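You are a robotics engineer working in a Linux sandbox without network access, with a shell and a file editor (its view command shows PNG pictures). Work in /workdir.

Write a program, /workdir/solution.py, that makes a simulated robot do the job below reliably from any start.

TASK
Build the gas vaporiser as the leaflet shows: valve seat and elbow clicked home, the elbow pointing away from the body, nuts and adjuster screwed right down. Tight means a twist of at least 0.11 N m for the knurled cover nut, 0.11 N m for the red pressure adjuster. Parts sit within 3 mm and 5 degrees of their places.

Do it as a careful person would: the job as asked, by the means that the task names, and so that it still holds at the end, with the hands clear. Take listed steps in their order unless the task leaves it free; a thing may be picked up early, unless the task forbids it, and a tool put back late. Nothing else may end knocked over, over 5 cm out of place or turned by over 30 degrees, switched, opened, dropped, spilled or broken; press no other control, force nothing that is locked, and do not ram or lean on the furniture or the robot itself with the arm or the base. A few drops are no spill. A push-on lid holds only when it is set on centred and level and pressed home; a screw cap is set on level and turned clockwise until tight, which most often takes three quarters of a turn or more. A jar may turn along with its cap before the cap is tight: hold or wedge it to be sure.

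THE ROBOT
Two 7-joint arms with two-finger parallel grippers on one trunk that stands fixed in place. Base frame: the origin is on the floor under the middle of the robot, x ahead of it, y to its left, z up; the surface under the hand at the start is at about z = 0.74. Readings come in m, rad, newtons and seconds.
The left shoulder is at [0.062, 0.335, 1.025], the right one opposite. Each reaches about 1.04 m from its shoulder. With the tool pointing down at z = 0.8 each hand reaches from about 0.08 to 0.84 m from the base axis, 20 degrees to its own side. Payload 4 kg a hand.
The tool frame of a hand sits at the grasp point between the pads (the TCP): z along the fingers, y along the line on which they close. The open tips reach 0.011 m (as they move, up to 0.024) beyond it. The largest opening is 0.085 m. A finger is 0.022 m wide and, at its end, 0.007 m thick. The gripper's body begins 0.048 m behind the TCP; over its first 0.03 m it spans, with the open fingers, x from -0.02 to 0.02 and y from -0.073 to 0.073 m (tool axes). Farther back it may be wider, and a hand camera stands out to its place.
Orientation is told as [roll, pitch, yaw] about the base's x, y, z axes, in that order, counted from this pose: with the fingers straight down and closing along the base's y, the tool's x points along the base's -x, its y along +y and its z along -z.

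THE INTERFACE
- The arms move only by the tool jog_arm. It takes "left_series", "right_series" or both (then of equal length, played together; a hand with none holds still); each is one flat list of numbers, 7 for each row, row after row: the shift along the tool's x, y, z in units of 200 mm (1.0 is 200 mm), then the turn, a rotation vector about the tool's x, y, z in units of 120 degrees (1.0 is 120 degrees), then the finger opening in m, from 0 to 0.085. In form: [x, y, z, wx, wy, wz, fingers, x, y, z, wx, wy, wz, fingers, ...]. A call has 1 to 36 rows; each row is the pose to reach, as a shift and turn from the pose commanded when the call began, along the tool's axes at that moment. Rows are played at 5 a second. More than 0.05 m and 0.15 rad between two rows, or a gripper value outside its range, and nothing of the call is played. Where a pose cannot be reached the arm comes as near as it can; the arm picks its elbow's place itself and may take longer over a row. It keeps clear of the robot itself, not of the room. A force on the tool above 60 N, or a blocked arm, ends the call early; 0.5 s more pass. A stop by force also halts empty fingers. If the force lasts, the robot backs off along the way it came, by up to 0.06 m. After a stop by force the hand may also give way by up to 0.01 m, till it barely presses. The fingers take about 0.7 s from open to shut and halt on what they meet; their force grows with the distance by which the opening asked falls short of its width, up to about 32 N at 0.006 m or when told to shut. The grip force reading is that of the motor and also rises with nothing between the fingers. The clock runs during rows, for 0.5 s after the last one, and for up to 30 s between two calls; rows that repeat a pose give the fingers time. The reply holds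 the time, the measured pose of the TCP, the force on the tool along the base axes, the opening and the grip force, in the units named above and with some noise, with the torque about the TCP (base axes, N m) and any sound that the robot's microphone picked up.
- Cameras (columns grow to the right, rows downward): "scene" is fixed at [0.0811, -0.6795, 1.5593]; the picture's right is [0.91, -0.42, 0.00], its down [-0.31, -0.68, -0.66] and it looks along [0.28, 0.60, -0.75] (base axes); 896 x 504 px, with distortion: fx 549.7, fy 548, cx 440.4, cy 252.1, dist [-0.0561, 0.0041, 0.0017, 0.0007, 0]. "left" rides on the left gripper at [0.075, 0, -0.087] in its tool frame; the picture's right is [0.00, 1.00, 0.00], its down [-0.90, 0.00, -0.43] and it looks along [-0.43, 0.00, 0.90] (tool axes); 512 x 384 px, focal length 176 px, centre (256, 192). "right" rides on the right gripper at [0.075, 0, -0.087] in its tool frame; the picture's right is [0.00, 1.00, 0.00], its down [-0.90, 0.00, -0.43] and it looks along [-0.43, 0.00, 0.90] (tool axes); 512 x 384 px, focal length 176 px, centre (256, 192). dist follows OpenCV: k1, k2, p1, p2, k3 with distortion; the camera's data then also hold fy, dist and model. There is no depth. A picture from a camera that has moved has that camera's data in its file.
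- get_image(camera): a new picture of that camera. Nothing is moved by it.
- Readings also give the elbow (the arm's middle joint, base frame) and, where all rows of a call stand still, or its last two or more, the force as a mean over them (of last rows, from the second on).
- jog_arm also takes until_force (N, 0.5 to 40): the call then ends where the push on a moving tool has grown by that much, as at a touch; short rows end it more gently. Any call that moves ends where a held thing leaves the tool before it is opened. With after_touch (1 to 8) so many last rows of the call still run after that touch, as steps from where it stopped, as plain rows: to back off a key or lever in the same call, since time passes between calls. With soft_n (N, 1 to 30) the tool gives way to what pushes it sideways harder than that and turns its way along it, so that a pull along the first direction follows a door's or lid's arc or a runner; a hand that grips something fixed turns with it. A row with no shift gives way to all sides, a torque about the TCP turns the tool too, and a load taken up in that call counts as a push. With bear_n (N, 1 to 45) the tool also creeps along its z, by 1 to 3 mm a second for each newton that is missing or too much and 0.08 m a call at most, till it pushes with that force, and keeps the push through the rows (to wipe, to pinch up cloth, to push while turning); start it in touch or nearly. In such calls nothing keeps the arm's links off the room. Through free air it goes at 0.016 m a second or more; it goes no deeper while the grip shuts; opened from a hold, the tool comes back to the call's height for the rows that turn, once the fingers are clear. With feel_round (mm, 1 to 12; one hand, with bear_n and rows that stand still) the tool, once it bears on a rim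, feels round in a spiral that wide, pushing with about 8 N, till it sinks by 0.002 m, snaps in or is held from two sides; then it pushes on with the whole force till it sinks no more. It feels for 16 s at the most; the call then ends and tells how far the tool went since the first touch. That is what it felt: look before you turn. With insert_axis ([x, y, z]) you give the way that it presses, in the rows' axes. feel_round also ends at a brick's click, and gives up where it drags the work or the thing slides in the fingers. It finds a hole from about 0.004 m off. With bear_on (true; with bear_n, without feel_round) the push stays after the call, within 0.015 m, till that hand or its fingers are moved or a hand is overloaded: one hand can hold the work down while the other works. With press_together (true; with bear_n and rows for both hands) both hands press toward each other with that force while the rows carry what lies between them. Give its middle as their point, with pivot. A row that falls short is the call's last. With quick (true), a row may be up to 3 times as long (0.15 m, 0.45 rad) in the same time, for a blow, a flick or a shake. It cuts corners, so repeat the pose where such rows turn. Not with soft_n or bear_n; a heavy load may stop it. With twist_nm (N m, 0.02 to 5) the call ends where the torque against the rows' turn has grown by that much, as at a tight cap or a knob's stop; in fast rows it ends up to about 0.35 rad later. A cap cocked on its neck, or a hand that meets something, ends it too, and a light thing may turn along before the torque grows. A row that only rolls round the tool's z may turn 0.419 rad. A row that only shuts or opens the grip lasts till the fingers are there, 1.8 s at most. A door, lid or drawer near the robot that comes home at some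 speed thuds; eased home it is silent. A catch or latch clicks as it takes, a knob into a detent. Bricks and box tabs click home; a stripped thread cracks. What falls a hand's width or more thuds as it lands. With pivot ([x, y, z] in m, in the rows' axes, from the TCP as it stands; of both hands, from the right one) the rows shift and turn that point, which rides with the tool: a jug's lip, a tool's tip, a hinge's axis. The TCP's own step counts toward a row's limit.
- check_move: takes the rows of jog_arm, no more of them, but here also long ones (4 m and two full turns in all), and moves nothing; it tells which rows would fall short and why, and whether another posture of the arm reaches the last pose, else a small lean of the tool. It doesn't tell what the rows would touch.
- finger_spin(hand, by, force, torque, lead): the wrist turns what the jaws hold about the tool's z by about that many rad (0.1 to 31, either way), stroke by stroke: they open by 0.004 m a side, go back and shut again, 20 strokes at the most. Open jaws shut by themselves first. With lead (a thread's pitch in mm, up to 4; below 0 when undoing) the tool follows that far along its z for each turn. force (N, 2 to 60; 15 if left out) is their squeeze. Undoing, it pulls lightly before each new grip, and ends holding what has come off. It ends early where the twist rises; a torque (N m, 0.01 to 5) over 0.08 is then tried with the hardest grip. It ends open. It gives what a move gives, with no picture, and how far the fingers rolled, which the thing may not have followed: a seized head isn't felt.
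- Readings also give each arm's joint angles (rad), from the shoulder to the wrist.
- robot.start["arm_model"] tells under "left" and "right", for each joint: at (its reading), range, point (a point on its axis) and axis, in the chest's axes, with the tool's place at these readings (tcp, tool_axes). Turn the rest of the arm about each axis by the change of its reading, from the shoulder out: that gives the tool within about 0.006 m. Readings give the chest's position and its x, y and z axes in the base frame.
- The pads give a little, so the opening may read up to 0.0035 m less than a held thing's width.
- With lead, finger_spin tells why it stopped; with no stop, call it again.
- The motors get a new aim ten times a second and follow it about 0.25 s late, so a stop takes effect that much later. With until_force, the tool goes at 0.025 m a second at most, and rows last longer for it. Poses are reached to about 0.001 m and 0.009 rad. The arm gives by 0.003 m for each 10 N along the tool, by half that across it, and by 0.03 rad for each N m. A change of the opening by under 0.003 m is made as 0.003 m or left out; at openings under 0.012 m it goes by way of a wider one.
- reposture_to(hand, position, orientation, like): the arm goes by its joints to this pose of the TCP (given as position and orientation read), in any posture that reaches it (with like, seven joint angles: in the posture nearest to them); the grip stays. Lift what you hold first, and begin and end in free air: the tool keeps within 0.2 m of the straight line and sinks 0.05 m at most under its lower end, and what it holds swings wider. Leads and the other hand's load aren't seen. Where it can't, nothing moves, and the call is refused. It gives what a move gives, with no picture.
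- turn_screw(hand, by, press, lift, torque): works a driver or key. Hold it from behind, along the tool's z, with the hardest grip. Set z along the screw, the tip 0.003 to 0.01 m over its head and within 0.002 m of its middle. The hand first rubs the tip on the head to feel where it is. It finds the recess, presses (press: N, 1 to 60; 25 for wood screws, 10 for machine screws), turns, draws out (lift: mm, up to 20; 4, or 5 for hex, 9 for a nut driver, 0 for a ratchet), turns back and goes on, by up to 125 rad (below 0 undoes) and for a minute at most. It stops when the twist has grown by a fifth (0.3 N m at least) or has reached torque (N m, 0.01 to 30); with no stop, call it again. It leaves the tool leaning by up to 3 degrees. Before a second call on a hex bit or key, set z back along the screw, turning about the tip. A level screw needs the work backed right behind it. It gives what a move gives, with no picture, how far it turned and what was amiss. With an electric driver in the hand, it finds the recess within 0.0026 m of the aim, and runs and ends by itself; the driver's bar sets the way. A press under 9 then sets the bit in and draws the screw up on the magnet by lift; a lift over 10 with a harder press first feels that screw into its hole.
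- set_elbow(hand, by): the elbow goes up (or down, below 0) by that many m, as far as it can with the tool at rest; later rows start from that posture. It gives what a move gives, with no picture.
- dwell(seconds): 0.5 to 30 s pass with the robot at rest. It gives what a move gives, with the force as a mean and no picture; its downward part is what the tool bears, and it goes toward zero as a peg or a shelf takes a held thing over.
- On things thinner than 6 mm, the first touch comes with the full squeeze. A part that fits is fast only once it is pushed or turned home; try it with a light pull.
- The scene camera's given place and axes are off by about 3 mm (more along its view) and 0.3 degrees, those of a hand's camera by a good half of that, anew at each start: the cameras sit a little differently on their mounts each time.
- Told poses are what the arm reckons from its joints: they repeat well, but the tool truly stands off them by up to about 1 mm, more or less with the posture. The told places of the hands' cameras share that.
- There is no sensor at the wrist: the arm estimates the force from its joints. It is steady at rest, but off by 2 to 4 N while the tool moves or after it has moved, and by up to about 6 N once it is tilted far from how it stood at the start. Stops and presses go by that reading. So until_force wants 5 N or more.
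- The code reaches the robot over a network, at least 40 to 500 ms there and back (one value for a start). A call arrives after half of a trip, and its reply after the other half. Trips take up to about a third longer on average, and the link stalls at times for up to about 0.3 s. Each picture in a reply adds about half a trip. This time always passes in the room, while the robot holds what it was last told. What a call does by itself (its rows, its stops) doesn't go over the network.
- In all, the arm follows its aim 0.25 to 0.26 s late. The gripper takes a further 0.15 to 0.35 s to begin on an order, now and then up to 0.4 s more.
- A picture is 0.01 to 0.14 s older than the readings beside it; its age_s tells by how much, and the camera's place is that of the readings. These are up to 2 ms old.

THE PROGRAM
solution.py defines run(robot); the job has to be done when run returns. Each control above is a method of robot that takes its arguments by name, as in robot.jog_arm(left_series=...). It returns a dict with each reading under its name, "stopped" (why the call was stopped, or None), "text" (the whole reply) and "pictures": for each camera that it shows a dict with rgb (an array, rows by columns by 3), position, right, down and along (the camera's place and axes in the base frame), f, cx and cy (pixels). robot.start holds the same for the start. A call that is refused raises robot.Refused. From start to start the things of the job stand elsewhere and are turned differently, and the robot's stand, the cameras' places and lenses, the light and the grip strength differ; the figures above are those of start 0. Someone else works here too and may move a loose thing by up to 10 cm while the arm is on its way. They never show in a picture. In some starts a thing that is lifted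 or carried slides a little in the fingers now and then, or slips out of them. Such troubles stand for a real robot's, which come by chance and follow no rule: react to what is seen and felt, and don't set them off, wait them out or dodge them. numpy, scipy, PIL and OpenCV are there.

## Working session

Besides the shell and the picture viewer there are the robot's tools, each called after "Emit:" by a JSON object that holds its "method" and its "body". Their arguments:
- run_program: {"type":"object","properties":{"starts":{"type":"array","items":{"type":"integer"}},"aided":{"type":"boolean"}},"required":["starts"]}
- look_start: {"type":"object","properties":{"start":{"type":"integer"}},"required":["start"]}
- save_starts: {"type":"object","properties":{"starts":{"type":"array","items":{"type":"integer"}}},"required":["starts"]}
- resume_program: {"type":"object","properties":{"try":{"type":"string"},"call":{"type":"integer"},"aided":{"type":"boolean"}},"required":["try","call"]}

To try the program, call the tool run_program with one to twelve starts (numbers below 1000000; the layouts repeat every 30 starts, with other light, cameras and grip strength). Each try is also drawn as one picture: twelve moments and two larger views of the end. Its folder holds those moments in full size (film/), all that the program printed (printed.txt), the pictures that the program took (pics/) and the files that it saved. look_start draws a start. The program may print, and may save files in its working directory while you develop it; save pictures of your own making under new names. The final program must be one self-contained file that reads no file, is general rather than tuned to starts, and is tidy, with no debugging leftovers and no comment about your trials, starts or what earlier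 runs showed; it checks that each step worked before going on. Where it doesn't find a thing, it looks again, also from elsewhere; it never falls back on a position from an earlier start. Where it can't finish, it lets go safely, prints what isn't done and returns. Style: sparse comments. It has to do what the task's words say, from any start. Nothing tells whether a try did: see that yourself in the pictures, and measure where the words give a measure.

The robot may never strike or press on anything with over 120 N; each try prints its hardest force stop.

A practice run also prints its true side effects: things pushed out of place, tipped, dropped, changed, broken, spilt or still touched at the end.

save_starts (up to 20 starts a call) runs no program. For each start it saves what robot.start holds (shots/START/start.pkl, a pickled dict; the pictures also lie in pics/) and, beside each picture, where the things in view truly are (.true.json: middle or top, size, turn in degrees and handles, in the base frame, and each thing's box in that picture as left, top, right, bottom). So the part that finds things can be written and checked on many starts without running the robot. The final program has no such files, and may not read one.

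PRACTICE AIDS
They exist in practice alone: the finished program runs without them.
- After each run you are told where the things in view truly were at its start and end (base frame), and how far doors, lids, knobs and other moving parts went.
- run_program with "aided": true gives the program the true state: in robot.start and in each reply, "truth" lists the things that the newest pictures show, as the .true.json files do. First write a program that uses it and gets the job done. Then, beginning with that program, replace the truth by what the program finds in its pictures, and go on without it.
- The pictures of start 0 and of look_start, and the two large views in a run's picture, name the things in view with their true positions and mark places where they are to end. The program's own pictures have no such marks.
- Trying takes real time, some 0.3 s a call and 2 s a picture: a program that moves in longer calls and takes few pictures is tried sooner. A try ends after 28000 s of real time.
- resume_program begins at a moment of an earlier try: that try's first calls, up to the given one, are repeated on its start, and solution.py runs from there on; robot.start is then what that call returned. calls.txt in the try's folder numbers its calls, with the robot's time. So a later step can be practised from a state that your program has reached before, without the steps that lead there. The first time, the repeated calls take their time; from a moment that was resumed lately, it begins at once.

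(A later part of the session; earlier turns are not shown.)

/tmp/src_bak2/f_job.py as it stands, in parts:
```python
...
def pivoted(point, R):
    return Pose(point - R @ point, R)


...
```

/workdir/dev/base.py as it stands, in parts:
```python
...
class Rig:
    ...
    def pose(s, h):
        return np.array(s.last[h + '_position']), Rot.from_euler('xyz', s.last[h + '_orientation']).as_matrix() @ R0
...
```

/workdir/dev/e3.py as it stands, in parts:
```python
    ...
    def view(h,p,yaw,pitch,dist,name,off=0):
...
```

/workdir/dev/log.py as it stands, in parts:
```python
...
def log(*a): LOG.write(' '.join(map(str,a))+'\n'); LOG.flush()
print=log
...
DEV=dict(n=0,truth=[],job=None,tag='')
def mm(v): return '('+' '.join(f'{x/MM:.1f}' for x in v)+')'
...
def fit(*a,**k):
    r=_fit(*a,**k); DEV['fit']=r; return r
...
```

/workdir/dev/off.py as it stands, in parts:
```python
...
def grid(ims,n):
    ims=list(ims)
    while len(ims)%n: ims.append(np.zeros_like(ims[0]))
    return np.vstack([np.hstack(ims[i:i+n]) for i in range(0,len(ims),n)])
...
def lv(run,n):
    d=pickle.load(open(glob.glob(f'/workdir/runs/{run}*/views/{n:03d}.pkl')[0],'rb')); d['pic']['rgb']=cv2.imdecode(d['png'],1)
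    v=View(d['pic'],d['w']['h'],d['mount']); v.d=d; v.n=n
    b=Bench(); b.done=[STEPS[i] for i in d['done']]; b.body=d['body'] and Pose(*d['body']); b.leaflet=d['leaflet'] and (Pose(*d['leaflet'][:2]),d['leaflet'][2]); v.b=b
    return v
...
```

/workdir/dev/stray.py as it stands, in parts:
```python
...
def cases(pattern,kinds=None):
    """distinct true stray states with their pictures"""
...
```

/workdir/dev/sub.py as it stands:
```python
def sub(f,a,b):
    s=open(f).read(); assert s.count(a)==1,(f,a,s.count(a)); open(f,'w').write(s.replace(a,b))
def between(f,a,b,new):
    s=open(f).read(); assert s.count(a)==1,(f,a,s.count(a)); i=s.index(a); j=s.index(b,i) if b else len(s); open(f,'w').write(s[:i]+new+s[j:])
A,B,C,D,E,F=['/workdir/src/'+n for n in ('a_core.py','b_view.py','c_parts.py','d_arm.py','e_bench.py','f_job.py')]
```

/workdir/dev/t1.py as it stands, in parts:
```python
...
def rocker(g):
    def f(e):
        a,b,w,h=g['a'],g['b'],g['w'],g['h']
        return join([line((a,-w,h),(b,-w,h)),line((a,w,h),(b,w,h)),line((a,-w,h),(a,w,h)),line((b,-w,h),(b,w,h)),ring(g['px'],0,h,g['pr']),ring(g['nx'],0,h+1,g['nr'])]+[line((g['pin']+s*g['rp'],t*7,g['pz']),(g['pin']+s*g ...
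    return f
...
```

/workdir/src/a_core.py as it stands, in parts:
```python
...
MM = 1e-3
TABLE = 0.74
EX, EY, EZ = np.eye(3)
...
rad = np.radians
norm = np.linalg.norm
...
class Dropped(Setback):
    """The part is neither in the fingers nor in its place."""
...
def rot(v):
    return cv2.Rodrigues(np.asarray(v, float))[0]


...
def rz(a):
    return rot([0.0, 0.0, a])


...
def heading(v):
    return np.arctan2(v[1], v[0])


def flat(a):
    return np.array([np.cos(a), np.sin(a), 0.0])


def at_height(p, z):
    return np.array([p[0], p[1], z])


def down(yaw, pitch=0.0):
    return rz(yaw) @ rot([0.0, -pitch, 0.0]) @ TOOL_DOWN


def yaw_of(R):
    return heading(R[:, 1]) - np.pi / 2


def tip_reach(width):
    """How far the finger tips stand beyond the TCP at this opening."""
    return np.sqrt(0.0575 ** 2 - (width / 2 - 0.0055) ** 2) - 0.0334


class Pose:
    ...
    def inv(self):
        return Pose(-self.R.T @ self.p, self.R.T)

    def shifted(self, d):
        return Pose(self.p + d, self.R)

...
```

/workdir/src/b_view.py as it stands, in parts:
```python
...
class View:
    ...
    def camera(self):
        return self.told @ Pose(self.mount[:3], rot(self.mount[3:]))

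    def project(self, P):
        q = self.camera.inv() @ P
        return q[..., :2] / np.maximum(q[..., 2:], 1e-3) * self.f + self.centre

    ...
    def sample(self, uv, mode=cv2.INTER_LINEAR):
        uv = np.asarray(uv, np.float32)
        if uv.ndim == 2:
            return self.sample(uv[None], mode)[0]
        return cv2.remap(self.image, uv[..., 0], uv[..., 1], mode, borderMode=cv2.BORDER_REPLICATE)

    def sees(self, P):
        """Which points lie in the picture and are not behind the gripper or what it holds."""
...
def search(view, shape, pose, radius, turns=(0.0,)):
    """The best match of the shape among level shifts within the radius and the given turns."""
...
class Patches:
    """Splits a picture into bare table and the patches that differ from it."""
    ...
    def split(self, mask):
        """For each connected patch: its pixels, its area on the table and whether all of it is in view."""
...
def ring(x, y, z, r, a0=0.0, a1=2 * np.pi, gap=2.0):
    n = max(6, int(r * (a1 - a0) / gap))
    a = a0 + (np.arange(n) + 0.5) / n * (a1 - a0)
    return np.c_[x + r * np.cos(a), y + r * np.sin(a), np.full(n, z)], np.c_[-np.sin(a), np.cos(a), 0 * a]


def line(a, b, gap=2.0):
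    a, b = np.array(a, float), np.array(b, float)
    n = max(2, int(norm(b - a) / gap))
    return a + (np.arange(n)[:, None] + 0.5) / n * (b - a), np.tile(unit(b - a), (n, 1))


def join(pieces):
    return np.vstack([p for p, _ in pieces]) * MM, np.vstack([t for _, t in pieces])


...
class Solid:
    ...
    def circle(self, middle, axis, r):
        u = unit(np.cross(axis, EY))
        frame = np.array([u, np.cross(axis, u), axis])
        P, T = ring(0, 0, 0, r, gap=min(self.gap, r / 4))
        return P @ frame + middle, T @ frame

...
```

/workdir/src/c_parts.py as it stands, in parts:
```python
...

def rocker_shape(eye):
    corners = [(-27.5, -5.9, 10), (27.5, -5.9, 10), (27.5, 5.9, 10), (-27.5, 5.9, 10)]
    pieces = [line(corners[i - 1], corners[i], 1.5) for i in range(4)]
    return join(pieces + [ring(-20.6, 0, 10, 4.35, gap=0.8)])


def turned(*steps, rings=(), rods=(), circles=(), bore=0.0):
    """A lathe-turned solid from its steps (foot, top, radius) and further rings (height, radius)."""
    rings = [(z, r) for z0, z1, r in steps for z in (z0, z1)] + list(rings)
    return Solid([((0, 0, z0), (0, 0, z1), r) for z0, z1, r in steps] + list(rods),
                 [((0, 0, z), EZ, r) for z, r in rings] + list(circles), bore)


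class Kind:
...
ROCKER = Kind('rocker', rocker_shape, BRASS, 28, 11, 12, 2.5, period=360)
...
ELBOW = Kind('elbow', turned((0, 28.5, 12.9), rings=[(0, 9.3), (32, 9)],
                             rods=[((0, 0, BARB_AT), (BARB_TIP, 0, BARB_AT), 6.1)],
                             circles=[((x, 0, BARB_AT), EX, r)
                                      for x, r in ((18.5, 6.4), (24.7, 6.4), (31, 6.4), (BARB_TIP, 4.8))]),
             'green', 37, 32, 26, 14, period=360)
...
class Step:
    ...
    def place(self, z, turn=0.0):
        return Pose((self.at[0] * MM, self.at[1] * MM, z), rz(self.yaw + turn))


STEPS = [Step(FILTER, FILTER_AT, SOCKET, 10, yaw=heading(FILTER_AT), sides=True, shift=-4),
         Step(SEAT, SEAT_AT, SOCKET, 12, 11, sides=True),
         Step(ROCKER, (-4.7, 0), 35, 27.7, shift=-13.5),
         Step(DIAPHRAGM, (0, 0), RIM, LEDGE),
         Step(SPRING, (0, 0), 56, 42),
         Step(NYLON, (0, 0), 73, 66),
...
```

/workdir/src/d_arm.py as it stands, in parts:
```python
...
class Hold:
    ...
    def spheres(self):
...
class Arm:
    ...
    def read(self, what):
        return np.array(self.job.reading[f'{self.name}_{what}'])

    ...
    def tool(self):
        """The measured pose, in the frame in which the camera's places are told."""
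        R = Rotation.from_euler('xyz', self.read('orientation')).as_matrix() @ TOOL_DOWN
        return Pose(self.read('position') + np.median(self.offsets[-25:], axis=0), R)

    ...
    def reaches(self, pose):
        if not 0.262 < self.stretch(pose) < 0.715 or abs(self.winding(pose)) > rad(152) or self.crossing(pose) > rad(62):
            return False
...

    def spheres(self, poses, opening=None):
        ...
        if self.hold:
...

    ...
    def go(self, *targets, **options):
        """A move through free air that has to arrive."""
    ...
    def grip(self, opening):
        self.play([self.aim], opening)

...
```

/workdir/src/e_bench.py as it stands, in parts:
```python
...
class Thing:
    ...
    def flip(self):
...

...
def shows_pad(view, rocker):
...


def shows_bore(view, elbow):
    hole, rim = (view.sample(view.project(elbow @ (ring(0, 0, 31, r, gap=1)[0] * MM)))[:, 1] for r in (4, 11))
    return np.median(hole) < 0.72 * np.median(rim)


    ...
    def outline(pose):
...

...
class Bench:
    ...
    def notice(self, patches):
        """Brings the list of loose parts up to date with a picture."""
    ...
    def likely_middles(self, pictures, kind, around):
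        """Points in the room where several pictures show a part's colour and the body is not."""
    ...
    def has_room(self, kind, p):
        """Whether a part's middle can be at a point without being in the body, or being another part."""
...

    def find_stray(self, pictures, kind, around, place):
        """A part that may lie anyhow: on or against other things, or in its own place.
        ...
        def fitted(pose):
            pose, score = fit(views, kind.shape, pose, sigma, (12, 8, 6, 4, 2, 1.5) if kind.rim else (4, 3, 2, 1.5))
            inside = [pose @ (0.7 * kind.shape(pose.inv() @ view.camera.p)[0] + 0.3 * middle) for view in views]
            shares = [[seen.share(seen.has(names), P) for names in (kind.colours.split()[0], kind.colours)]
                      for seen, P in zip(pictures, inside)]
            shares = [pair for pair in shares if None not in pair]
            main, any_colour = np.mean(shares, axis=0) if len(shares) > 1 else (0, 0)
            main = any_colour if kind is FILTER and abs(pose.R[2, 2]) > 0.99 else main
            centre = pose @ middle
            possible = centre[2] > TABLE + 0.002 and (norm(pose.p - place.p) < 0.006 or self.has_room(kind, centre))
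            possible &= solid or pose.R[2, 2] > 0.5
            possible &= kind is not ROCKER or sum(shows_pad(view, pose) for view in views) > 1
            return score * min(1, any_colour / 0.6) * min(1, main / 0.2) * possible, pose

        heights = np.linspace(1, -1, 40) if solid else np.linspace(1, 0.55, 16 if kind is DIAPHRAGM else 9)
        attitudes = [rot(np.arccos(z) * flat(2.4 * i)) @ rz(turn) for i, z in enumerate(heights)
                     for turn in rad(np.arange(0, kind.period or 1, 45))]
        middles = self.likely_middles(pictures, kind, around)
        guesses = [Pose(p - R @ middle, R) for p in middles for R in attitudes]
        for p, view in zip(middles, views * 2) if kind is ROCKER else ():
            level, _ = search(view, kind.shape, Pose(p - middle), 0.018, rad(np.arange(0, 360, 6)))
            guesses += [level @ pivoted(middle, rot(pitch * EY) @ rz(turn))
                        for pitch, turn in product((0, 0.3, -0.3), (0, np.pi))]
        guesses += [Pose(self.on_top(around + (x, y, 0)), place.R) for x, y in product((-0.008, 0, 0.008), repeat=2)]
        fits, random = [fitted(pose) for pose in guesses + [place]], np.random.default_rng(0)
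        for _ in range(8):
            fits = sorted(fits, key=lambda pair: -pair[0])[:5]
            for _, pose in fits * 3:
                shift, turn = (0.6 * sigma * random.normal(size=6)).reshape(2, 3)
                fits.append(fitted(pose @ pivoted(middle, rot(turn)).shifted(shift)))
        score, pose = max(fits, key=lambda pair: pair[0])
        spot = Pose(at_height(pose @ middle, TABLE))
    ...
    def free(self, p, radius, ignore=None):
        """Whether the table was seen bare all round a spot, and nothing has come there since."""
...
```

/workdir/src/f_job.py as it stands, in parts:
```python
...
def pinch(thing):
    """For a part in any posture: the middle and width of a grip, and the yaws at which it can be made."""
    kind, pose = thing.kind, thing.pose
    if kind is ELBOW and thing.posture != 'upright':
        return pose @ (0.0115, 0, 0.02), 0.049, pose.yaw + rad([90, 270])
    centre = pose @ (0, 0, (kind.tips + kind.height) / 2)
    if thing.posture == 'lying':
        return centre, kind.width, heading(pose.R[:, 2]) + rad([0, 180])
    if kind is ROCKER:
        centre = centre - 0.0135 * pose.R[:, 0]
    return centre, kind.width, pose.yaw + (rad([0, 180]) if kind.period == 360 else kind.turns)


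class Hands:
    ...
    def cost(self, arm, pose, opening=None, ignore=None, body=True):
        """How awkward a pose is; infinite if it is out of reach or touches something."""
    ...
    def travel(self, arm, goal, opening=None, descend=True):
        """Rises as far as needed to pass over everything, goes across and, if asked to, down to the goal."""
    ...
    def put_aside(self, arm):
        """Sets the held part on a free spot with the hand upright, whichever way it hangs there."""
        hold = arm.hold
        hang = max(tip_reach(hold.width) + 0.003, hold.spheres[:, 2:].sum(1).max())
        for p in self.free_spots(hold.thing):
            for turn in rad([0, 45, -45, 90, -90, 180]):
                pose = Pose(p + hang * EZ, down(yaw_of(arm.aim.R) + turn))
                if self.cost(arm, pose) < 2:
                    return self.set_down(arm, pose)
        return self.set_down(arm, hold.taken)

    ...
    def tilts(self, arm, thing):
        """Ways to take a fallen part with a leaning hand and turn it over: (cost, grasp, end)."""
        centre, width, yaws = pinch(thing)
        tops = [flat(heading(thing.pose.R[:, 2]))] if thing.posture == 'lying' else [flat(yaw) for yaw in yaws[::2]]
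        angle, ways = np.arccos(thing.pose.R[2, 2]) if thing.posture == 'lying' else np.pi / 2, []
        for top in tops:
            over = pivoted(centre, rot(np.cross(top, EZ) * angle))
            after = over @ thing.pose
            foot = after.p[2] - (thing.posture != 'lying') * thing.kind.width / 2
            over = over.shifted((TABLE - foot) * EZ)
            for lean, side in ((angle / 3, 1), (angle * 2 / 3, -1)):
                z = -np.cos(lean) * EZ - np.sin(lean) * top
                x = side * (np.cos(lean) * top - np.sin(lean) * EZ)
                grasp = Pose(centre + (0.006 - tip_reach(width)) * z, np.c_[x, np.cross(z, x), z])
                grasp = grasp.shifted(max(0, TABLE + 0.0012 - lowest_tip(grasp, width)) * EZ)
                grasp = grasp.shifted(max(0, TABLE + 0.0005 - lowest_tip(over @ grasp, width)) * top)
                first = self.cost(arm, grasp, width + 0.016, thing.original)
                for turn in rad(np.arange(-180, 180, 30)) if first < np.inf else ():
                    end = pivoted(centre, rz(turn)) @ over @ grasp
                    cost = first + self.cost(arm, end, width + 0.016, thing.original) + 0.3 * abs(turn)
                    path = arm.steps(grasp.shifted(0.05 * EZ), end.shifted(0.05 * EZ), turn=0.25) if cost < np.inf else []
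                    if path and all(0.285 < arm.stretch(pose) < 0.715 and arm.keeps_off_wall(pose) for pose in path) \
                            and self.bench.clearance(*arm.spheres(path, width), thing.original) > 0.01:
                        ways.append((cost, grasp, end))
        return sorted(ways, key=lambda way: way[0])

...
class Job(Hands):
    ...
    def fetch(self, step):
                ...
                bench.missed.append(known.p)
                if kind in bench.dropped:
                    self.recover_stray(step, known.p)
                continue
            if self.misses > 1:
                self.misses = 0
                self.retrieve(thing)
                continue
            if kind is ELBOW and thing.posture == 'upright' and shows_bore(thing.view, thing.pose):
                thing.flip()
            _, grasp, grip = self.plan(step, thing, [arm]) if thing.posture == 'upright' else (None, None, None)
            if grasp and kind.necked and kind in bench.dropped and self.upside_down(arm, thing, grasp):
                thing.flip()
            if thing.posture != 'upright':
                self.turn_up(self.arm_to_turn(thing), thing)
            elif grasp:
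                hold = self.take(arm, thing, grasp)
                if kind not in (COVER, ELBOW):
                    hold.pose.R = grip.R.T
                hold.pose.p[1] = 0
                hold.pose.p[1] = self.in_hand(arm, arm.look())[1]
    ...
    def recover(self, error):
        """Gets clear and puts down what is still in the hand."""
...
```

View /workdir/v/a.png

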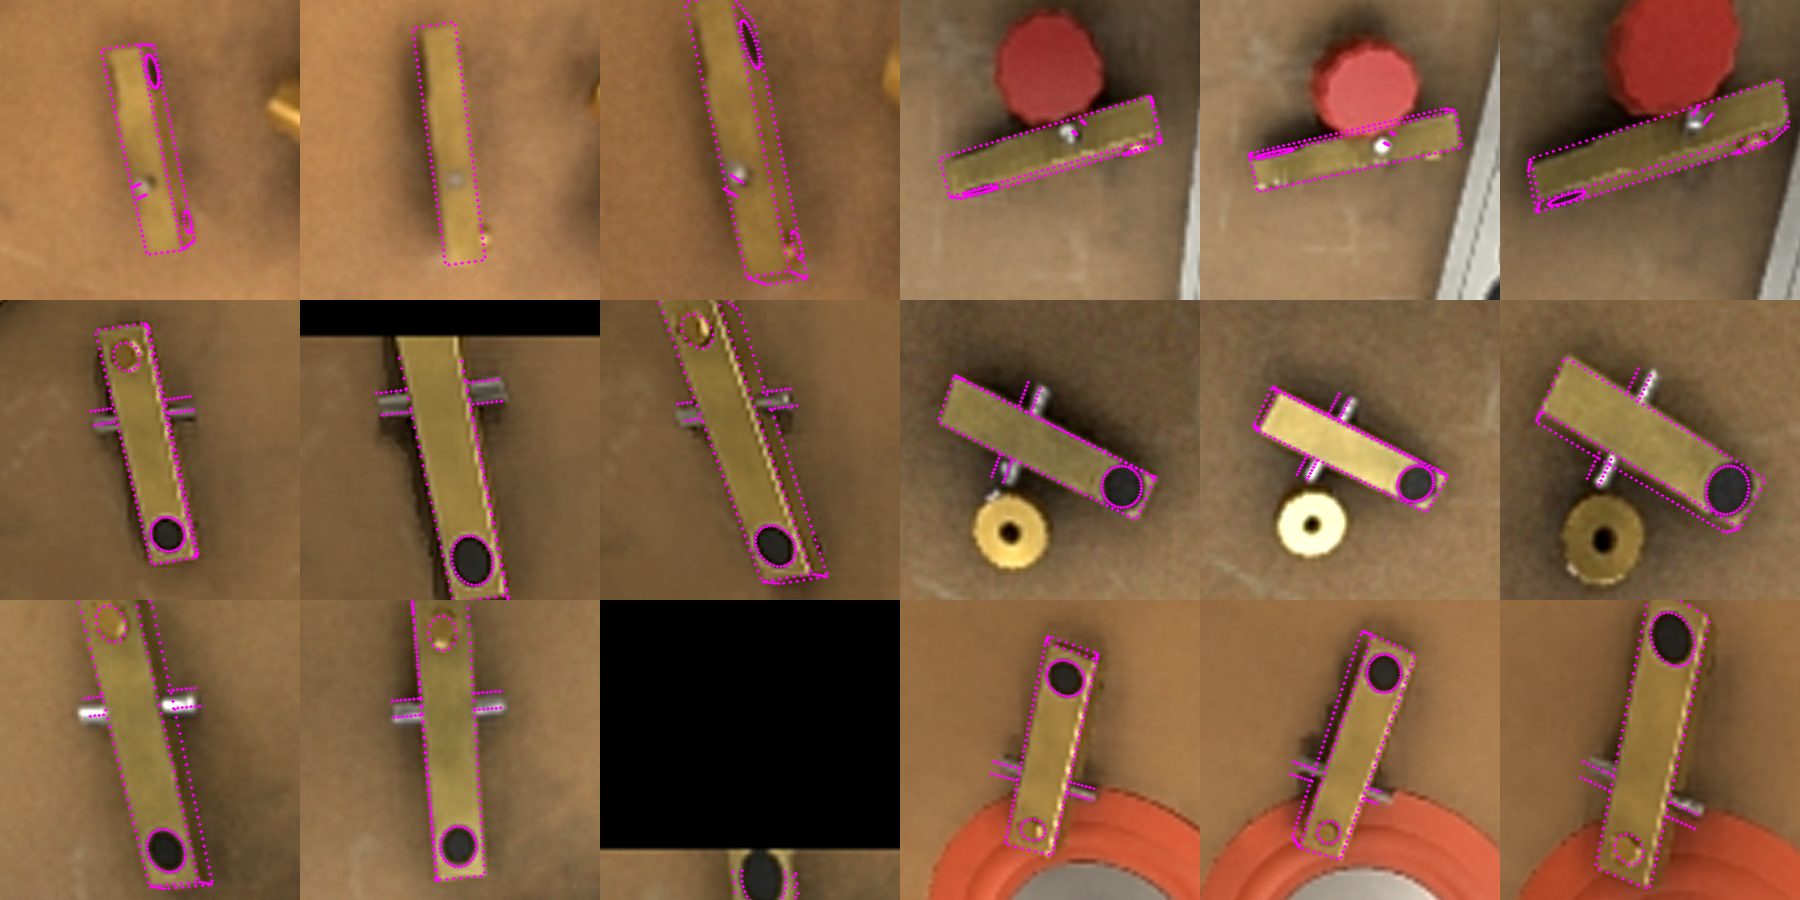

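```bash
cd /workdir && cat > /tmp/a.py <<'E'
exec(open('/workdir/dev/stray.py').read())
def pad_radius(view,rocker):
    r=np.arange(2.5,6.5,0.1); a=rad(np.r_[-50:51:10,130:231:10])
    P=np.stack([-20.6+r[:,None]*np.cos(a),r[:,None]*np.sin(a),np.full((len(r),len(a)),10)],-1)*MM
    prof=view.sample(view.project(rocker@P),cv2.INTER_CUBIC)[...,1].mean(1)
    bar=view.sample(view.project(rocker@np.array([(-0.012,0,0.01)])))[0,1]
    pad=view.sample(view.project(rocker@np.array([(-0.0206,0,0.01)])))[0,1]
    return r[np.argmax(np.diff(prof))]+0.05, r[0]+0.1*np.clip((bar-prof)/(bar-pad),0,1).sum()
def pip(view,rocker):
    def spread(x):
        P=np.vstack([ring(x,0,10.5,r,gap=0.6)[0] for r in (1,2,3,3.6)])*MM
        g=view.sample(view.project(rocker@P)); return np.log(g[:,0]+5).std()+np.log((g[:,0]+5)/(g[:,1]+5)).std()
    return spread(21),spread(-5)
R=[]
for d in sorted(glob.glob('/workdir/runs/0[23]*/log.txt')):
    run=d.split('/')[-2]
    for m in re.finditer(r'inspect \w+ rocker upright \[\s*(\S+)\s+(\S+)\s*\] s(\S+) v(\d+) .*tilt(\d+)',open(d).read()):
        try: v=lv(run,int(m.group(4)))
        except Exception: continue
        b=v.b; b.done=[]; b.notice(Patches(v)); T=[t for t in b.things if t.kind is ROCKER]
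        if not T: continue
        t=max(T,key=lambda t:t.score); R.append((*pad_radius(v,t.pose),*pip(v,t.pose),int(m.group(5)),t.score))
        if int(m.group(5))>10: print(run,np.round(R[-1],3))
R=np.array(R); U=R[R[:,4]<10]; print(len(U)); print(np.percentile(U,[0,2,10,50,90,98,100],axis=0).round(3))
for n in range(57,70):
    v=lv('027_start95',n); T=[t for t in v.d['truth'] if 'rocker' in t['name']]
    if not T: continue
    c=np.array(T[0]['centre']); p=Pose(c-0.005*EZ,np.eye(3))
    if not v.sees(c[None])[0]: continue
    p,_=search(v,ROCKER.shape,p,0.004,rad(np.arange(0,360,3))); p,s=fit([v],ROCKER.shape,p,[3e-3,3e-3,0,0,0,0.1],(2,1.5,1.5))
    print(n,round(norm(v.camera.p-c),2),round(s,2),np.round(pad_radius(v,p),2),np.round(pip(v,p),3))
E
python /tmp/a.py 2>&1| cut -c1-200
```

```text
023_start66 [5.95e+00 5.97e+00 2.00e-02 4.00e-02 1.78e+02 4.85e-01]
027_start92 [4.250e+00 5.425e+00 2.200e-02 2.800e-02 1.780e+02 4.460e-01]
027_start92 [4.25e+00 5.37e+00 2.30e-02 2.60e-02 1.78e+02 4.64e-01]
027_start95 [4.35e+00 5.33e+00 2.50e-02 3.30e-02 1.78e+02 4.71e-01]
120
[[3.85  3.902 0.051 0.015 0.    0.532]
 [3.85  4.142 0.061 0.016 0.    0.538]
 [4.05  4.297 0.071 0.017 0.    0.547]
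 [4.25  4.491 0.097 0.027 0.    0.583]
 [4.45  4.622 0.131 0.039 0.    0.601]
 [4.55  4.678 0.144 0.046 0.    0.613]
 [4.55  4.819 0.184 0.053 0.    0.624]]
57 0.23 0.87 [5.55 5.62] [0.017 0.035]
58 0.24 0.86 [5.65 5.62] [0.018 0.031]
59 0.25 0.87 [5.45 5.8 ] [0.015 0.025]
60 0.21 0.85 [5.45 5.73] [0.027 0.027]
61 0.21 0.8 [5.35 5.56] [0.025 0.042]
62 0.22 0.85 [5.35 5.73] [0.023 0.042]
63 0.21 0.77 [5.85 5.7 ] [0.022 0.028]
64 0.17 0.75 [5.75 5.8 ] [0.025 0.037]
65 0.17 0.75 [5.85 5.77] [0.024 0.037]
66 0.15 0.46 [4.65 6.49] [0.238 0.06 ]
67 0.15 0.68 [4.45 5.82] [0.015 0.048]
68 0.15 0.62 [4.65 5.81] [0.017 0.045]
69 0.18 0.77 [5.75 5.89] [0.019 0.028]
```

```bash
cd /workdir && ls dev; sed -n 342,346p src/e_bench.py; sed -n 1,19p src/d_arm.py; cat dev/mk.sh; for r in 022_start48 023_start62 027_start95 023_start65; do grep -A0 -n "rocker" runs/$r/log.txt | head -0; awk '/== .* rocker/{n++} n==2{print; exit}' runs/$r/log.txt; done; head -3 runs/022_start48/calls.txt | cut -c1-200; cat dev/x_elb.py | cut -c1-200
```

```text
base.py
e1.py
e10.py
e2.py
e3.py
e4.py
e5.py
e6.py
e7.py
e8.py
e9.py
geo.py
inner.py
ins.py
job0.py
last.py
log.py
mk.sh
off.py
p.sh
post.py
quick.py
sd.py
show.py
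sm.sh
stray.py
sub.py
t1.py
t10.py
t11.py
t12.py
t13.py
t14.py
t15.py
t16.py
t17.py
t2.py
t3.py
t4.py
t5.py
t6.py
t7.py
t8.py
t9.py
tr.sh
vw.py
x_drop.py
x_elb.py
x_post.py
            gap = min(gap, (np.max(gaps, axis=0) - radii).min())
        return float(gap)


# ---------------------------------------------------------------- one arm

def hand_spheres(opening):
    """The gripper, its camera and the wrist as spheres (x, y, z, radius) in the tool's frame."""
    tip, half, knuckle = tip_reach(opening), opening / 2, 0.043 + 0.14 * opening
    finger = np.array([(-0.006, half + 0.004, tip - 0.005, 0.006), (0.006, half + 0.004, tip - 0.005, 0.006),
                       (0, half + 0.007, tip - 0.02, 0.012), (0, half + 0.017, tip - 0.04, 0.014),
                       (0, (half + 0.017 + knuckle) / 2, -0.04, 0.016), (0, knuckle, -0.062, 0.02)])
    rest = [(0, 0, -0.085, 0.042), (0.07, 0, -0.1, 0.024), (0.04, 0, -0.11, 0.03)]
    rest += [(0, 0, z, 0.052) for z in np.arange(-0.14, -0.33, -0.045)]
    return np.vstack([finger, finger * (1, -1, 1, 1), rest])


def leaning(pose):
    return pose.R[2, 2] > -0.95


#!/bin/bash
cd /workdir; cat src/[a-y]_*.py "$@" > solution.py; python -c "exec(open('solution.py').read().replace(\"open('log.txt','w')\",'None'))"
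== 475.5 rocker
== 322.5 rocker
== 568.7 rocker
== 491.6 rocker
1 4.1 s reposture_to
2 7.8 s reposture_to
3 9.7 s jog_arm
STEPS[:]=STEPS[-1:]
rng=np.random.default_rng()
_ins=Job.insert
def insert(j,arm,step):
    _ins(j,arm,step)
    a=rad(rng.uniform(4,16)*rng.choice([-1,1])); arm.move(pivoted(arm.aim.p,rz(a))@arm.aim); log('NOTE turned',round(np.degrees(a),1))
    j.fix=a
Job.insert=insert
def true_err(j):
    T={t['name']:t for t in DEV['truth']} if 'truth' in DEV else {}
    e,b=T.get('green outlet elbow'),T.get('vaporiser body'); k=[k for k in (e or {}) if 'turn' in k or 'yaw' in k]
    return e and b and round((e[k[0]]-b[k[0]]+180)%360-180,1)
_mis=Job.misalignment
def mis(j,arm,step):
    r=_mis(j,arm,step); log('NOTE mis',r and round(np.degrees(r),1),round(DEV['fit'][1],2),'true',true_err(j)); return r
Job.misalignment=mis
_click=Job.click_home
def click(j,arm,step):
    _click(j,arm,step); log('NOTE clicked',j.clicks); j.misalignment(arm,step); y=j.bench.body.yaw
    j.regrip(arm,step); arm.move(pivoted(arm.aim.p,rz(rad(8)))@arm.aim); arm.release(0.005); arm.rise(0.04); j.misalignment(arm,step); log('NOTE body turned',round(np.degrees(j.bench.body.yaw-y),1))
Job.click_home=click
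```

```bash
cd /workdir && cat > /tmp/e.py <<'E'
exec(open('/workdir/dev/sub.py').read())
between(C,'def rocker_shape(eye):','def turned(','''def rocker_shape(eye):
    """The top face with its pad, or a side face with the pin's end if that is plainly turned to the eye."""
    _, y, z = eye / MM - (0, 0, 5)
    if abs(y) > 2 * abs(z):
        edges, (P, T) = [(np.sign(y) * 5.9, 1), (np.sign(y) * 5.9, 10)], ring(8, 3.5, np.sign(y) * 13, 1.6, gap=0.8)
        mark = P[:, [0, 2, 1]], T[:, [0, 2, 1]]
    else:
        edges, mark = [(-5.9, 10), (5.9, 10)], ring(-20.6, 0, 10, 4.35, gap=0.8)
    corners = [(-27.5, *edges[0]), (27.5, *edges[0]), (27.5, *edges[1]), (-27.5, *edges[1])]
    return join([line(corners[i - 1], corners[i], 1.5) for i in range(4)] + [mark])


''')
sub(E,'''def shows_bore(view, elbow):''','''def shows_underside(view, rocker):
    """The pad is wider on the rocker's underside than on its top."""
    r, a = np.arange(2.5, 6.5, 0.1)[:, None], rad(np.r_[-50:51:10, 130:231:10])
    P = np.stack(np.broadcast_arrays(-20.6 + r * np.cos(a), r * np.sin(a), 10), -1) * MM
    rings = view.sample(view.project(rocker @ P), cv2.INTER_CUBIC)[..., 1].mean(1)
    pad, bar = view.sample(view.project(rocker @ np.array([(-0.0206, 0, 0.01), (-0.012, 0, 0.01)])))[:, 1]
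    return 2.5 + 0.1 * np.clip((bar - rings) / max(bar - pad, 1), 0, 1).sum() > 5.08


def shows_bore(view, elbow):''')
sub(E,'''            possible &= solid or pose.R[2, 2] > 0.5
            possible &= kind is not ROCKER or sum(shows_pad(view, pose) for view in views) > 1
''','''            if kind is ROCKER:
                on_side = abs(pose.R[2, 1]) > 0.75
                score *= 0.9 if on_side else pose.R[2, 2] > 0.5 and sum(shows_pad(view, pose) for view in views) > 1
            possible &= not kind.rim or pose.R[2, 2] > 0.5
''')
sub(E,'''            level, _ = search(view, kind.shape, Pose(p - middle), 0.018, rad(np.arange(0, 360, 6)))
            guesses += [level @ pivoted(middle, rot(pitch * EY) @ rz(turn))
                        for pitch, turn in product((0, 0.3, -0.3), (0, np.pi))]
''','''            level, _ = search(view, kind.shape, Pose(p - middle), 0.018, rad(np.arange(0, 360, 6)))
            guesses += [level @ pivoted(middle, rot(pitch * EY) @ rz(turn) @ rot(roll * EX))
                        for pitch, turn, roll in product((0, 0.3, -0.3), (0, np.pi), rad([0, 90, -90]))]
''')
sub(F,'''            if kind is ELBOW and thing.posture == 'upright' and shows_bore(thing.view, thing.pose):
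                thing.flip()
''','''            if kind is ELBOW and thing.posture == 'upright' and shows_bore(thing.view, thing.pose):
                thing.flip()
            if kind is ROCKER and kind in bench.dropped and shows_underside(thing.view, thing.pose):
                thing.flip()
''')
sub(F,'''        """Sets the held part on a free spot with the hand upright, whichever way it hangs there."""
        hold = arm.hold
        hang = max(tip_reach(hold.width) + 0.003, hold.spheres[:, 2:].sum(1).max())
''','''        """Sets the held part on a free spot, whichever way it hangs. A rocker on its side is canted to fall flat."""
        hold = arm.hold
        hang = max(tip_reach(hold.width) + 0.003, hold.spheres[:, 2:].sum(1).max())
        cant = rad(-28) * round(hold.pose.R[1, 2]) * (hold.kind is ROCKER)
''')
sub(F,'''                pose = Pose(p + hang * EZ, down(yaw_of(arm.aim.R) + turn))
''','''                pose = Pose(p + hang * EZ, down(yaw_of(arm.aim.R) + turn) @ rot(cant * EX))
''')
between(F,'''        tops = [flat(heading(thing.pose.R[:, 2]))] if''','''                z = -np.cos(lean) * EZ''','''        if thing.kind is ROCKER:  # stood on its end a little past upright, it falls over the right way
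            tops, angle, depth, leans = [-thing.pose.R[:, 0]], rad(112), thing.kind.radius, [(rad(60), -1)]
        elif thing.posture == 'lying':
            tops, angle, depth = [flat(heading(thing.pose.R[:, 2]))], np.arccos(thing.pose.R[2, 2]), 0
            leans = [(angle / 3, 1), (angle * 2 / 3, -1)]
        else:
            tops, angle, depth = [flat(yaw) for yaw in yaws[::2]], np.pi / 2, thing.kind.width / 2
            leans = [(rad(30), 1), (rad(60), -1)]
        ways = []
        for top in tops:
            over = pivoted(centre, rot(np.cross(top, EZ) * angle))
            over = over.shifted((TABLE + depth - (over @ thing.pose.p)[2]) * EZ)
            for lean, side in leans:
''')
E
python /tmp/e.py; grep -n "def tilts" -A30 src/f_job.py | cut -c1-130 | head -34; sed -n 51,106p src/d_arm.py
```

```text
369:    def tilts(self, arm, thing):
370-        """Ways to take a fallen part with a leaning hand and turn it over: (cost, grasp, end)."""
371-        centre, width, yaws = pinch(thing)
372-        if thing.kind is ROCKER:  # stood on its end a little past upright, it falls over the right way
373-            tops, angle, depth, leans = [-thing.pose.R[:, 0]], rad(112), thing.kind.radius, [(rad(60), -1)]
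374-        elif thing.posture == 'lying':
375-            tops, angle, depth = [flat(heading(thing.pose.R[:, 2]))], np.arccos(thing.pose.R[2, 2]), 0
376-            leans = [(angle / 3, 1), (angle * 2 / 3, -1)]
377-        else:
378-            tops, angle, depth = [flat(yaw) for yaw in yaws[::2]], np.pi / 2, thing.kind.width / 2
379-            leans = [(rad(30), 1), (rad(60), -1)]
380-        ways = []
381-        for top in tops:
382-            over = pivoted(centre, rot(np.cross(top, EZ) * angle))
383-            over = over.shifted((TABLE + depth - (over @ thing.pose.p)[2]) * EZ)
384-            for lean, side in leans:
385-                z = -np.cos(lean) * EZ - np.sin(lean) * top
386-                x = side * (np.cos(lean) * top - np.sin(lean) * EZ)
387-                grasp = Pose(centre + (0.006 - tip_reach(width)) * z, np.c_[x, np.cross(z, x), z])
388-                grasp = grasp.shifted(max(0, TABLE + 0.0012 - lowest_tip(grasp, width)) * EZ)
389-                grasp = grasp.shifted(max(0, TABLE + 0.0005 - lowest_tip(over @ grasp, width)) * top)
390-                first = self.cost(arm, grasp, width + 0.016, thing.original)
391-                for turn in rad(np.arange(-180, 180, 30)) if first < np.inf else ():
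392-                    end = pivoted(centre, rz(turn)) @ over @ grasp
393-                    cost = first + self.cost(arm, end, width + 0.016, thing.original) + 0.3 * abs(turn)
394-                    path = arm.steps(grasp.shifted(0.05 * EZ), end.shifted(0.05 * EZ), turn=0.25) if cost < np.inf else []
395-                    if path and all(0.285 < arm.stretch(pose) < 0.715 and arm.keeps_off_wall(pose) for pose in path) \
396-                            and self.bench.clearance(*arm.spheres(path, width), thing.original) > 0.01:
397-                        ways.append((cost, grasp, end))
398-        return sorted(ways, key=lambda way: way[0])
399-
    @property
    def tool(self):
        """The measured pose, in the frame in which the camera's places are told."""
        R = Rotation.from_euler('xyz', self.read('orientation')).as_matrix() @ TOOL_DOWN
        return Pose(self.read('position') + np.median(self.offsets[-25:], axis=0), R)

    @property
    def width(self):
        return float(self.read('width'))

    @property
    def contorted(self):
        q = self.read('joint angles')
        return q[5] < 0.3 or max(abs(q[2]), abs(q[4])) > 1.3

    def pose_at(self, angles):
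        pose = self.chest
        for angle, at, point, axis in zip(angles, self.model['at'], self.model['point'], self.model['axis']):
            pose = pose @ pivoted(np.array(point), rot(np.multiply(axis, angle - at)))
        return pose @ Pose(self.model['tcp'], np.transpose(self.model['tool_axes']))

    def bearing(self, p):
        return heading(np.asarray(p)[:2] - self.shoulder[:2])

    def stretch(self, pose):
        return norm(pose @ WRIST_AT - self.shoulder)

    def winding(self, pose):
        """The wrist's roll, counted from the middle of its range."""
        return wrap(yaw_of(pose.R) - self.bearing(pose @ WRIST_AT) - np.pi)

    def crossing(self, pose):
        """The angle by which the arm points across the trunk."""
        return -self.side * self.bearing(pose @ WRIST_AT)

    def elbows(self, pose):
        """The elbow at its highest, and as far to the left as a leaning hand may take it."""
        stretch, fingers = self.stretch(pose), pose.R[:, 2]
        out = unit(pose @ WRIST_AT - self.shoulder)
        left = unit(np.cross(EZ, out))
        up = np.cross(out, left)
        along = (stretch ** 2 + UPPER_ARM ** 2 - FOREARM ** 2) / (2 * stretch)
        swivel = min(np.pi / 2, np.arctan2(-fingers @ left, -fingers @ up) + 0.5)
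        return [self.shoulder + along * out + np.sqrt(UPPER_ARM ** 2 - along ** 2) * side
                for side in (up, np.cos(swivel) * up + np.sin(swivel) * left)]

    def keeps_off_wall(self, pose):
        wrist = pose @ WRIST_AT
        return not leaning(pose) or (max(self.elbows(pose)[1][1], wrist[1] + 0.1) < WALL and wrist[0] < 0.72)

    def reaches(self, pose):
        if not 0.262 < self.stretch(pose) < 0.715 or abs(self.winding(pose)) > rad(152) or self.crossing(pose) > rad(62):
            return False
        bend = np.arccos(unit(pose @ WRIST_AT - self.elbows(pose)[0]) @ pose.R[:, 2])
        return not leaning(pose) or (0.45 < bend < 1.9 and self.keeps_off_wall(pose))
```

```bash
cd /workdir && cat > /tmp/a.py <<'E'
exec(open('/workdir/dev/stray.py').read())
import time
for run,s,V,b,kind,t in cases('0*',['rocker']):
    Ps=[Patches(v) for v in V]; t0=time.time()
    r=b.find_stray(Ps,kind,s['around'],b.body@STEPS[2].place(STEPS[2].rest))
    print(run,s['views'][0],'tilt',t.get('tilt'),((np.array(t['centre'])-s['around'])*1e3).round(),r and (round(float(r.score),2),((r.middle-t['centre'])*1e3).round(1),round(np.degrees(np.arccos(r.pose.R[2,2])))),round(time.time()-t0))
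E
python /tmp/a.py | cut -c1-200
```

```text
018_start2 71 tilt 0 [ 2. 73.  5.] None 33
018_start4 59 tilt 46 [13. -5. 29.] (0.9, array([ 1. ,  0.2, -0.8]), 45) 30
018_start4 63 tilt 12 [-3.  4. 20.] (0.91, array([ 0.4, -0.4, -1.5]), 13) 29
018_start5 137 tilt 0 [18.  7.  5.] (0.62, array([-170.5, -111.7,   15.9]), 92) 21
022_start40 60 tilt 0 [ 3. 15.  5.] (0.97, array([ 0.3, -0.4, -0.8]), 5) 25
022_start46 48 tilt 45 [-7.  1. 33.] (0.84, array([-1.3, -0.4, -1.4]), 44) 33
022_start48 50 tilt 90 [-43.  28.  11.] (0.68, array([-0.7,  0.1, -0.2]), 99) 30
022_start49 49 tilt 28 [11.  4. 18.] (0.92, array([ 0.6, -0.2, -0.5]), 29) 28
023_start62 40 tilt 68 [ 50. -35.  12.] (0.74, array([-0.5,  0.4,  0.4]), 58) 23
023_start65 49 tilt 81 [62. -9. 23.] (0.76, array([ 1.7,  0.7, -0. ]), 84) 25
027_start91 72 tilt 6 [-32.  -3.  43.] (0.94, array([ 0.2,  0. , -1.4]), 5) 29
027_start94 48 tilt 0 [55. 46.  5.] (0.98, array([ 0.6, -0.6, -1. ]), 1) 22
027_start95 61 tilt 178 [ 16. -15.   5.] (0.82, array([-1.7,  0.4,  0.3]), 7) 20
027_start96 35 tilt 28 [16.  6. 17.] (0.94, array([-1.2,  0.4, -0.7]), 27) 25
027_start98 68 tilt 0 [-15.  63.   5.] (0.92, array([-0.4, -0.6, -1.5]), 2) 20
031_start100 27 tilt 0 [ 22. -50.   5.] (0.95, array([-1.2, -1.3, -0.2]), 7) 23
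032_start115 28 tilt 3 [-35.  52.   7.] (0.97, array([ 0.9,  1.1, -1.3]), 2) 29
```

```bash
cd /workdir && cat > /tmp/a.py <<'E'
exec(open('/workdir/dev/stray.py').read())
ims=[]
for run,s,V,b,kind,t in cases('018*',['rocker']):
    if t['tilt']>5: continue
    Ps=[Patches(v) for v in V]
    r=b.find_stray(Ps,kind,s['around'],b.body@STEPS[2].place(STEPS[2].rest))
    print([ (p*1e3).round() for p in b.likely_middles(Ps,kind,s['around'])],t['centre'],b.has_room(kind,np.array(t['centre'])),[(x.kind.name,x.p.round(3),round(x.score,2)) for x in b.things if norm(x.p-t['centre'])<0.06])
    for v in V:
        im=v.rgb[:,:,::-1].copy()
        cv2.circle(im,tuple(v.project(np.array(t['centre'])).astype(int)),30,(0,255,0),1)
        if r:
            for q in v.outline(kind.shape,r.pose)[1]: cv2.circle(im,tuple(q.astype(int)),0,(255,0,255),1)
        ims.append(im)
cv2.imwrite('/workdir/v/a.png',grid(ims,3))
E
python /tmp/a.py | cut -c1-600
```

```text
[array([486., 101., 802.]), array([494., 153., 746.]), array([486.,  97., 818.]), array([486.,  85., 818.]), array([486., 121., 818.]), array([530.,  37., 802.])] [0.498, 0.18, 0.745] True []
[array([466., -62., 754.]), array([298., -94., 762.]), array([386.,  -6., 758.]), array([390., -10., 774.]), array([ 298., -170.,  782.]), array([414., -26., 810.])] [0.446, -0.065, 0.745] False []
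```

View /workdir/v/a.png

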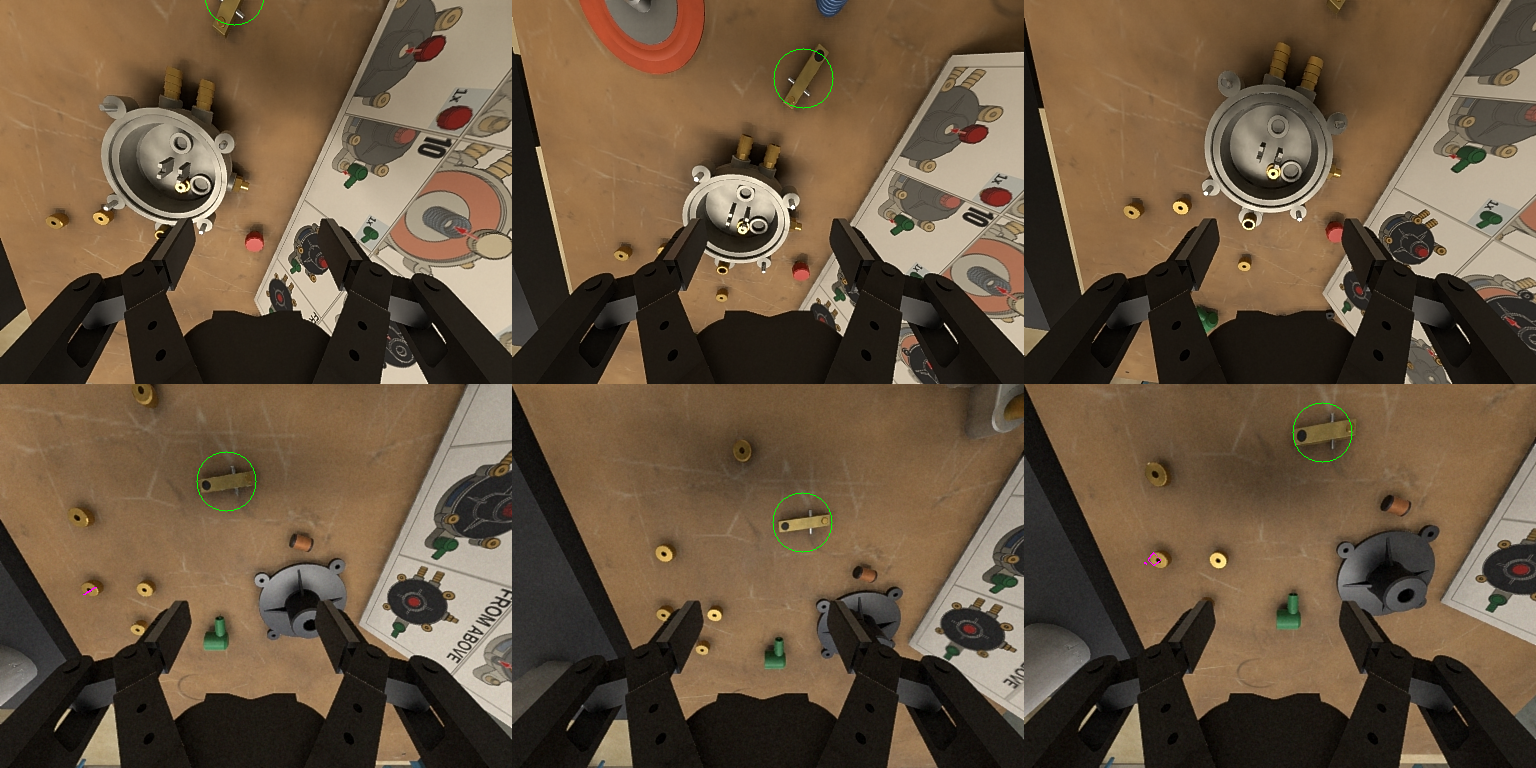

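```bash
cd /workdir && sed -n 32,68p dev/log.py | cut -c1-210 | grep -n "def tr\|def log\|def hook\|truth" | head; cat > dev/x_rock.py <<'E'
STEPS[:]=[STEPS[2]]
_insert=Job.insert; rng=np.random.default_rng(); N=[0]
def insert(j,arm,step):
    b=j.bench; T=[t for t in DEV['truth'] if 'rocker' in t['name']]
    log('NOTE held, true tilt',T and T[0].get('tilt',0))
    if N[0]<7:
        N[0]+=1
        for _ in range(200):
            p=np.array([rng.uniform(0.38,0.62),rng.uniform(-0.25,0.3),TABLE])
            goal=Pose(at_height(p,TABLE+0.12),down(yaw_of(arm.aim.R))@rot(rng.uniform(-0.6,0.6)*EX))
            if arm.reaches(goal) and j.cost(arm,goal)<3 and (b.free(p,0.02) or norm(p-b.body.p)<0.09): break
        j.travel(arm,goal,descend=False); arm.hold,h=None,arm.hold; arm.grip(h.width+0.02); arm.grip(0); arm.hold=h
        log('NOTE forced drop at',mm(b.body.inv()@arm.tool.p))
        arm.hold=None; arm.go(Pose(arm.aim.p,down(yaw_of(arm.aim.R)))); arm.hold=h
        raise Dropped('forced',arm.tool.p)
    return _insert(j,arm,step)
Job.insert=insert
def attempt(j,action):
    error=None; n=0
    while n<6:
        try:
            if error and j.active: j.recover(error)
            return action()
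        except Setback as s:
            log('Trying again:',s); error=s; n=0 if str(s)=='forced' else n+1
    raise error
Job.attempt=attempt
E
bash dev/mk.sh dev/log.py dev/x_rock.py
```

```text
1:def tr(kind,p):
2:    T=[t for t in DEV['truth'] if t['name']==NAMES[kind.name]]
14:def hook(cls,name,before=None,after=None):
32:    log('  NOTE stray',kind.name,f'v{pics[0].view.n}',r and f"s{r.score:.2f} at{mm(b.body.inv()@(r.pose@(0,0,kind.height/2)))} tilt{np.degrees(np.arccos(r.pose.R[2,2])):.0f}",u and f"truth{mm(b.body.inv()@np.ar
```

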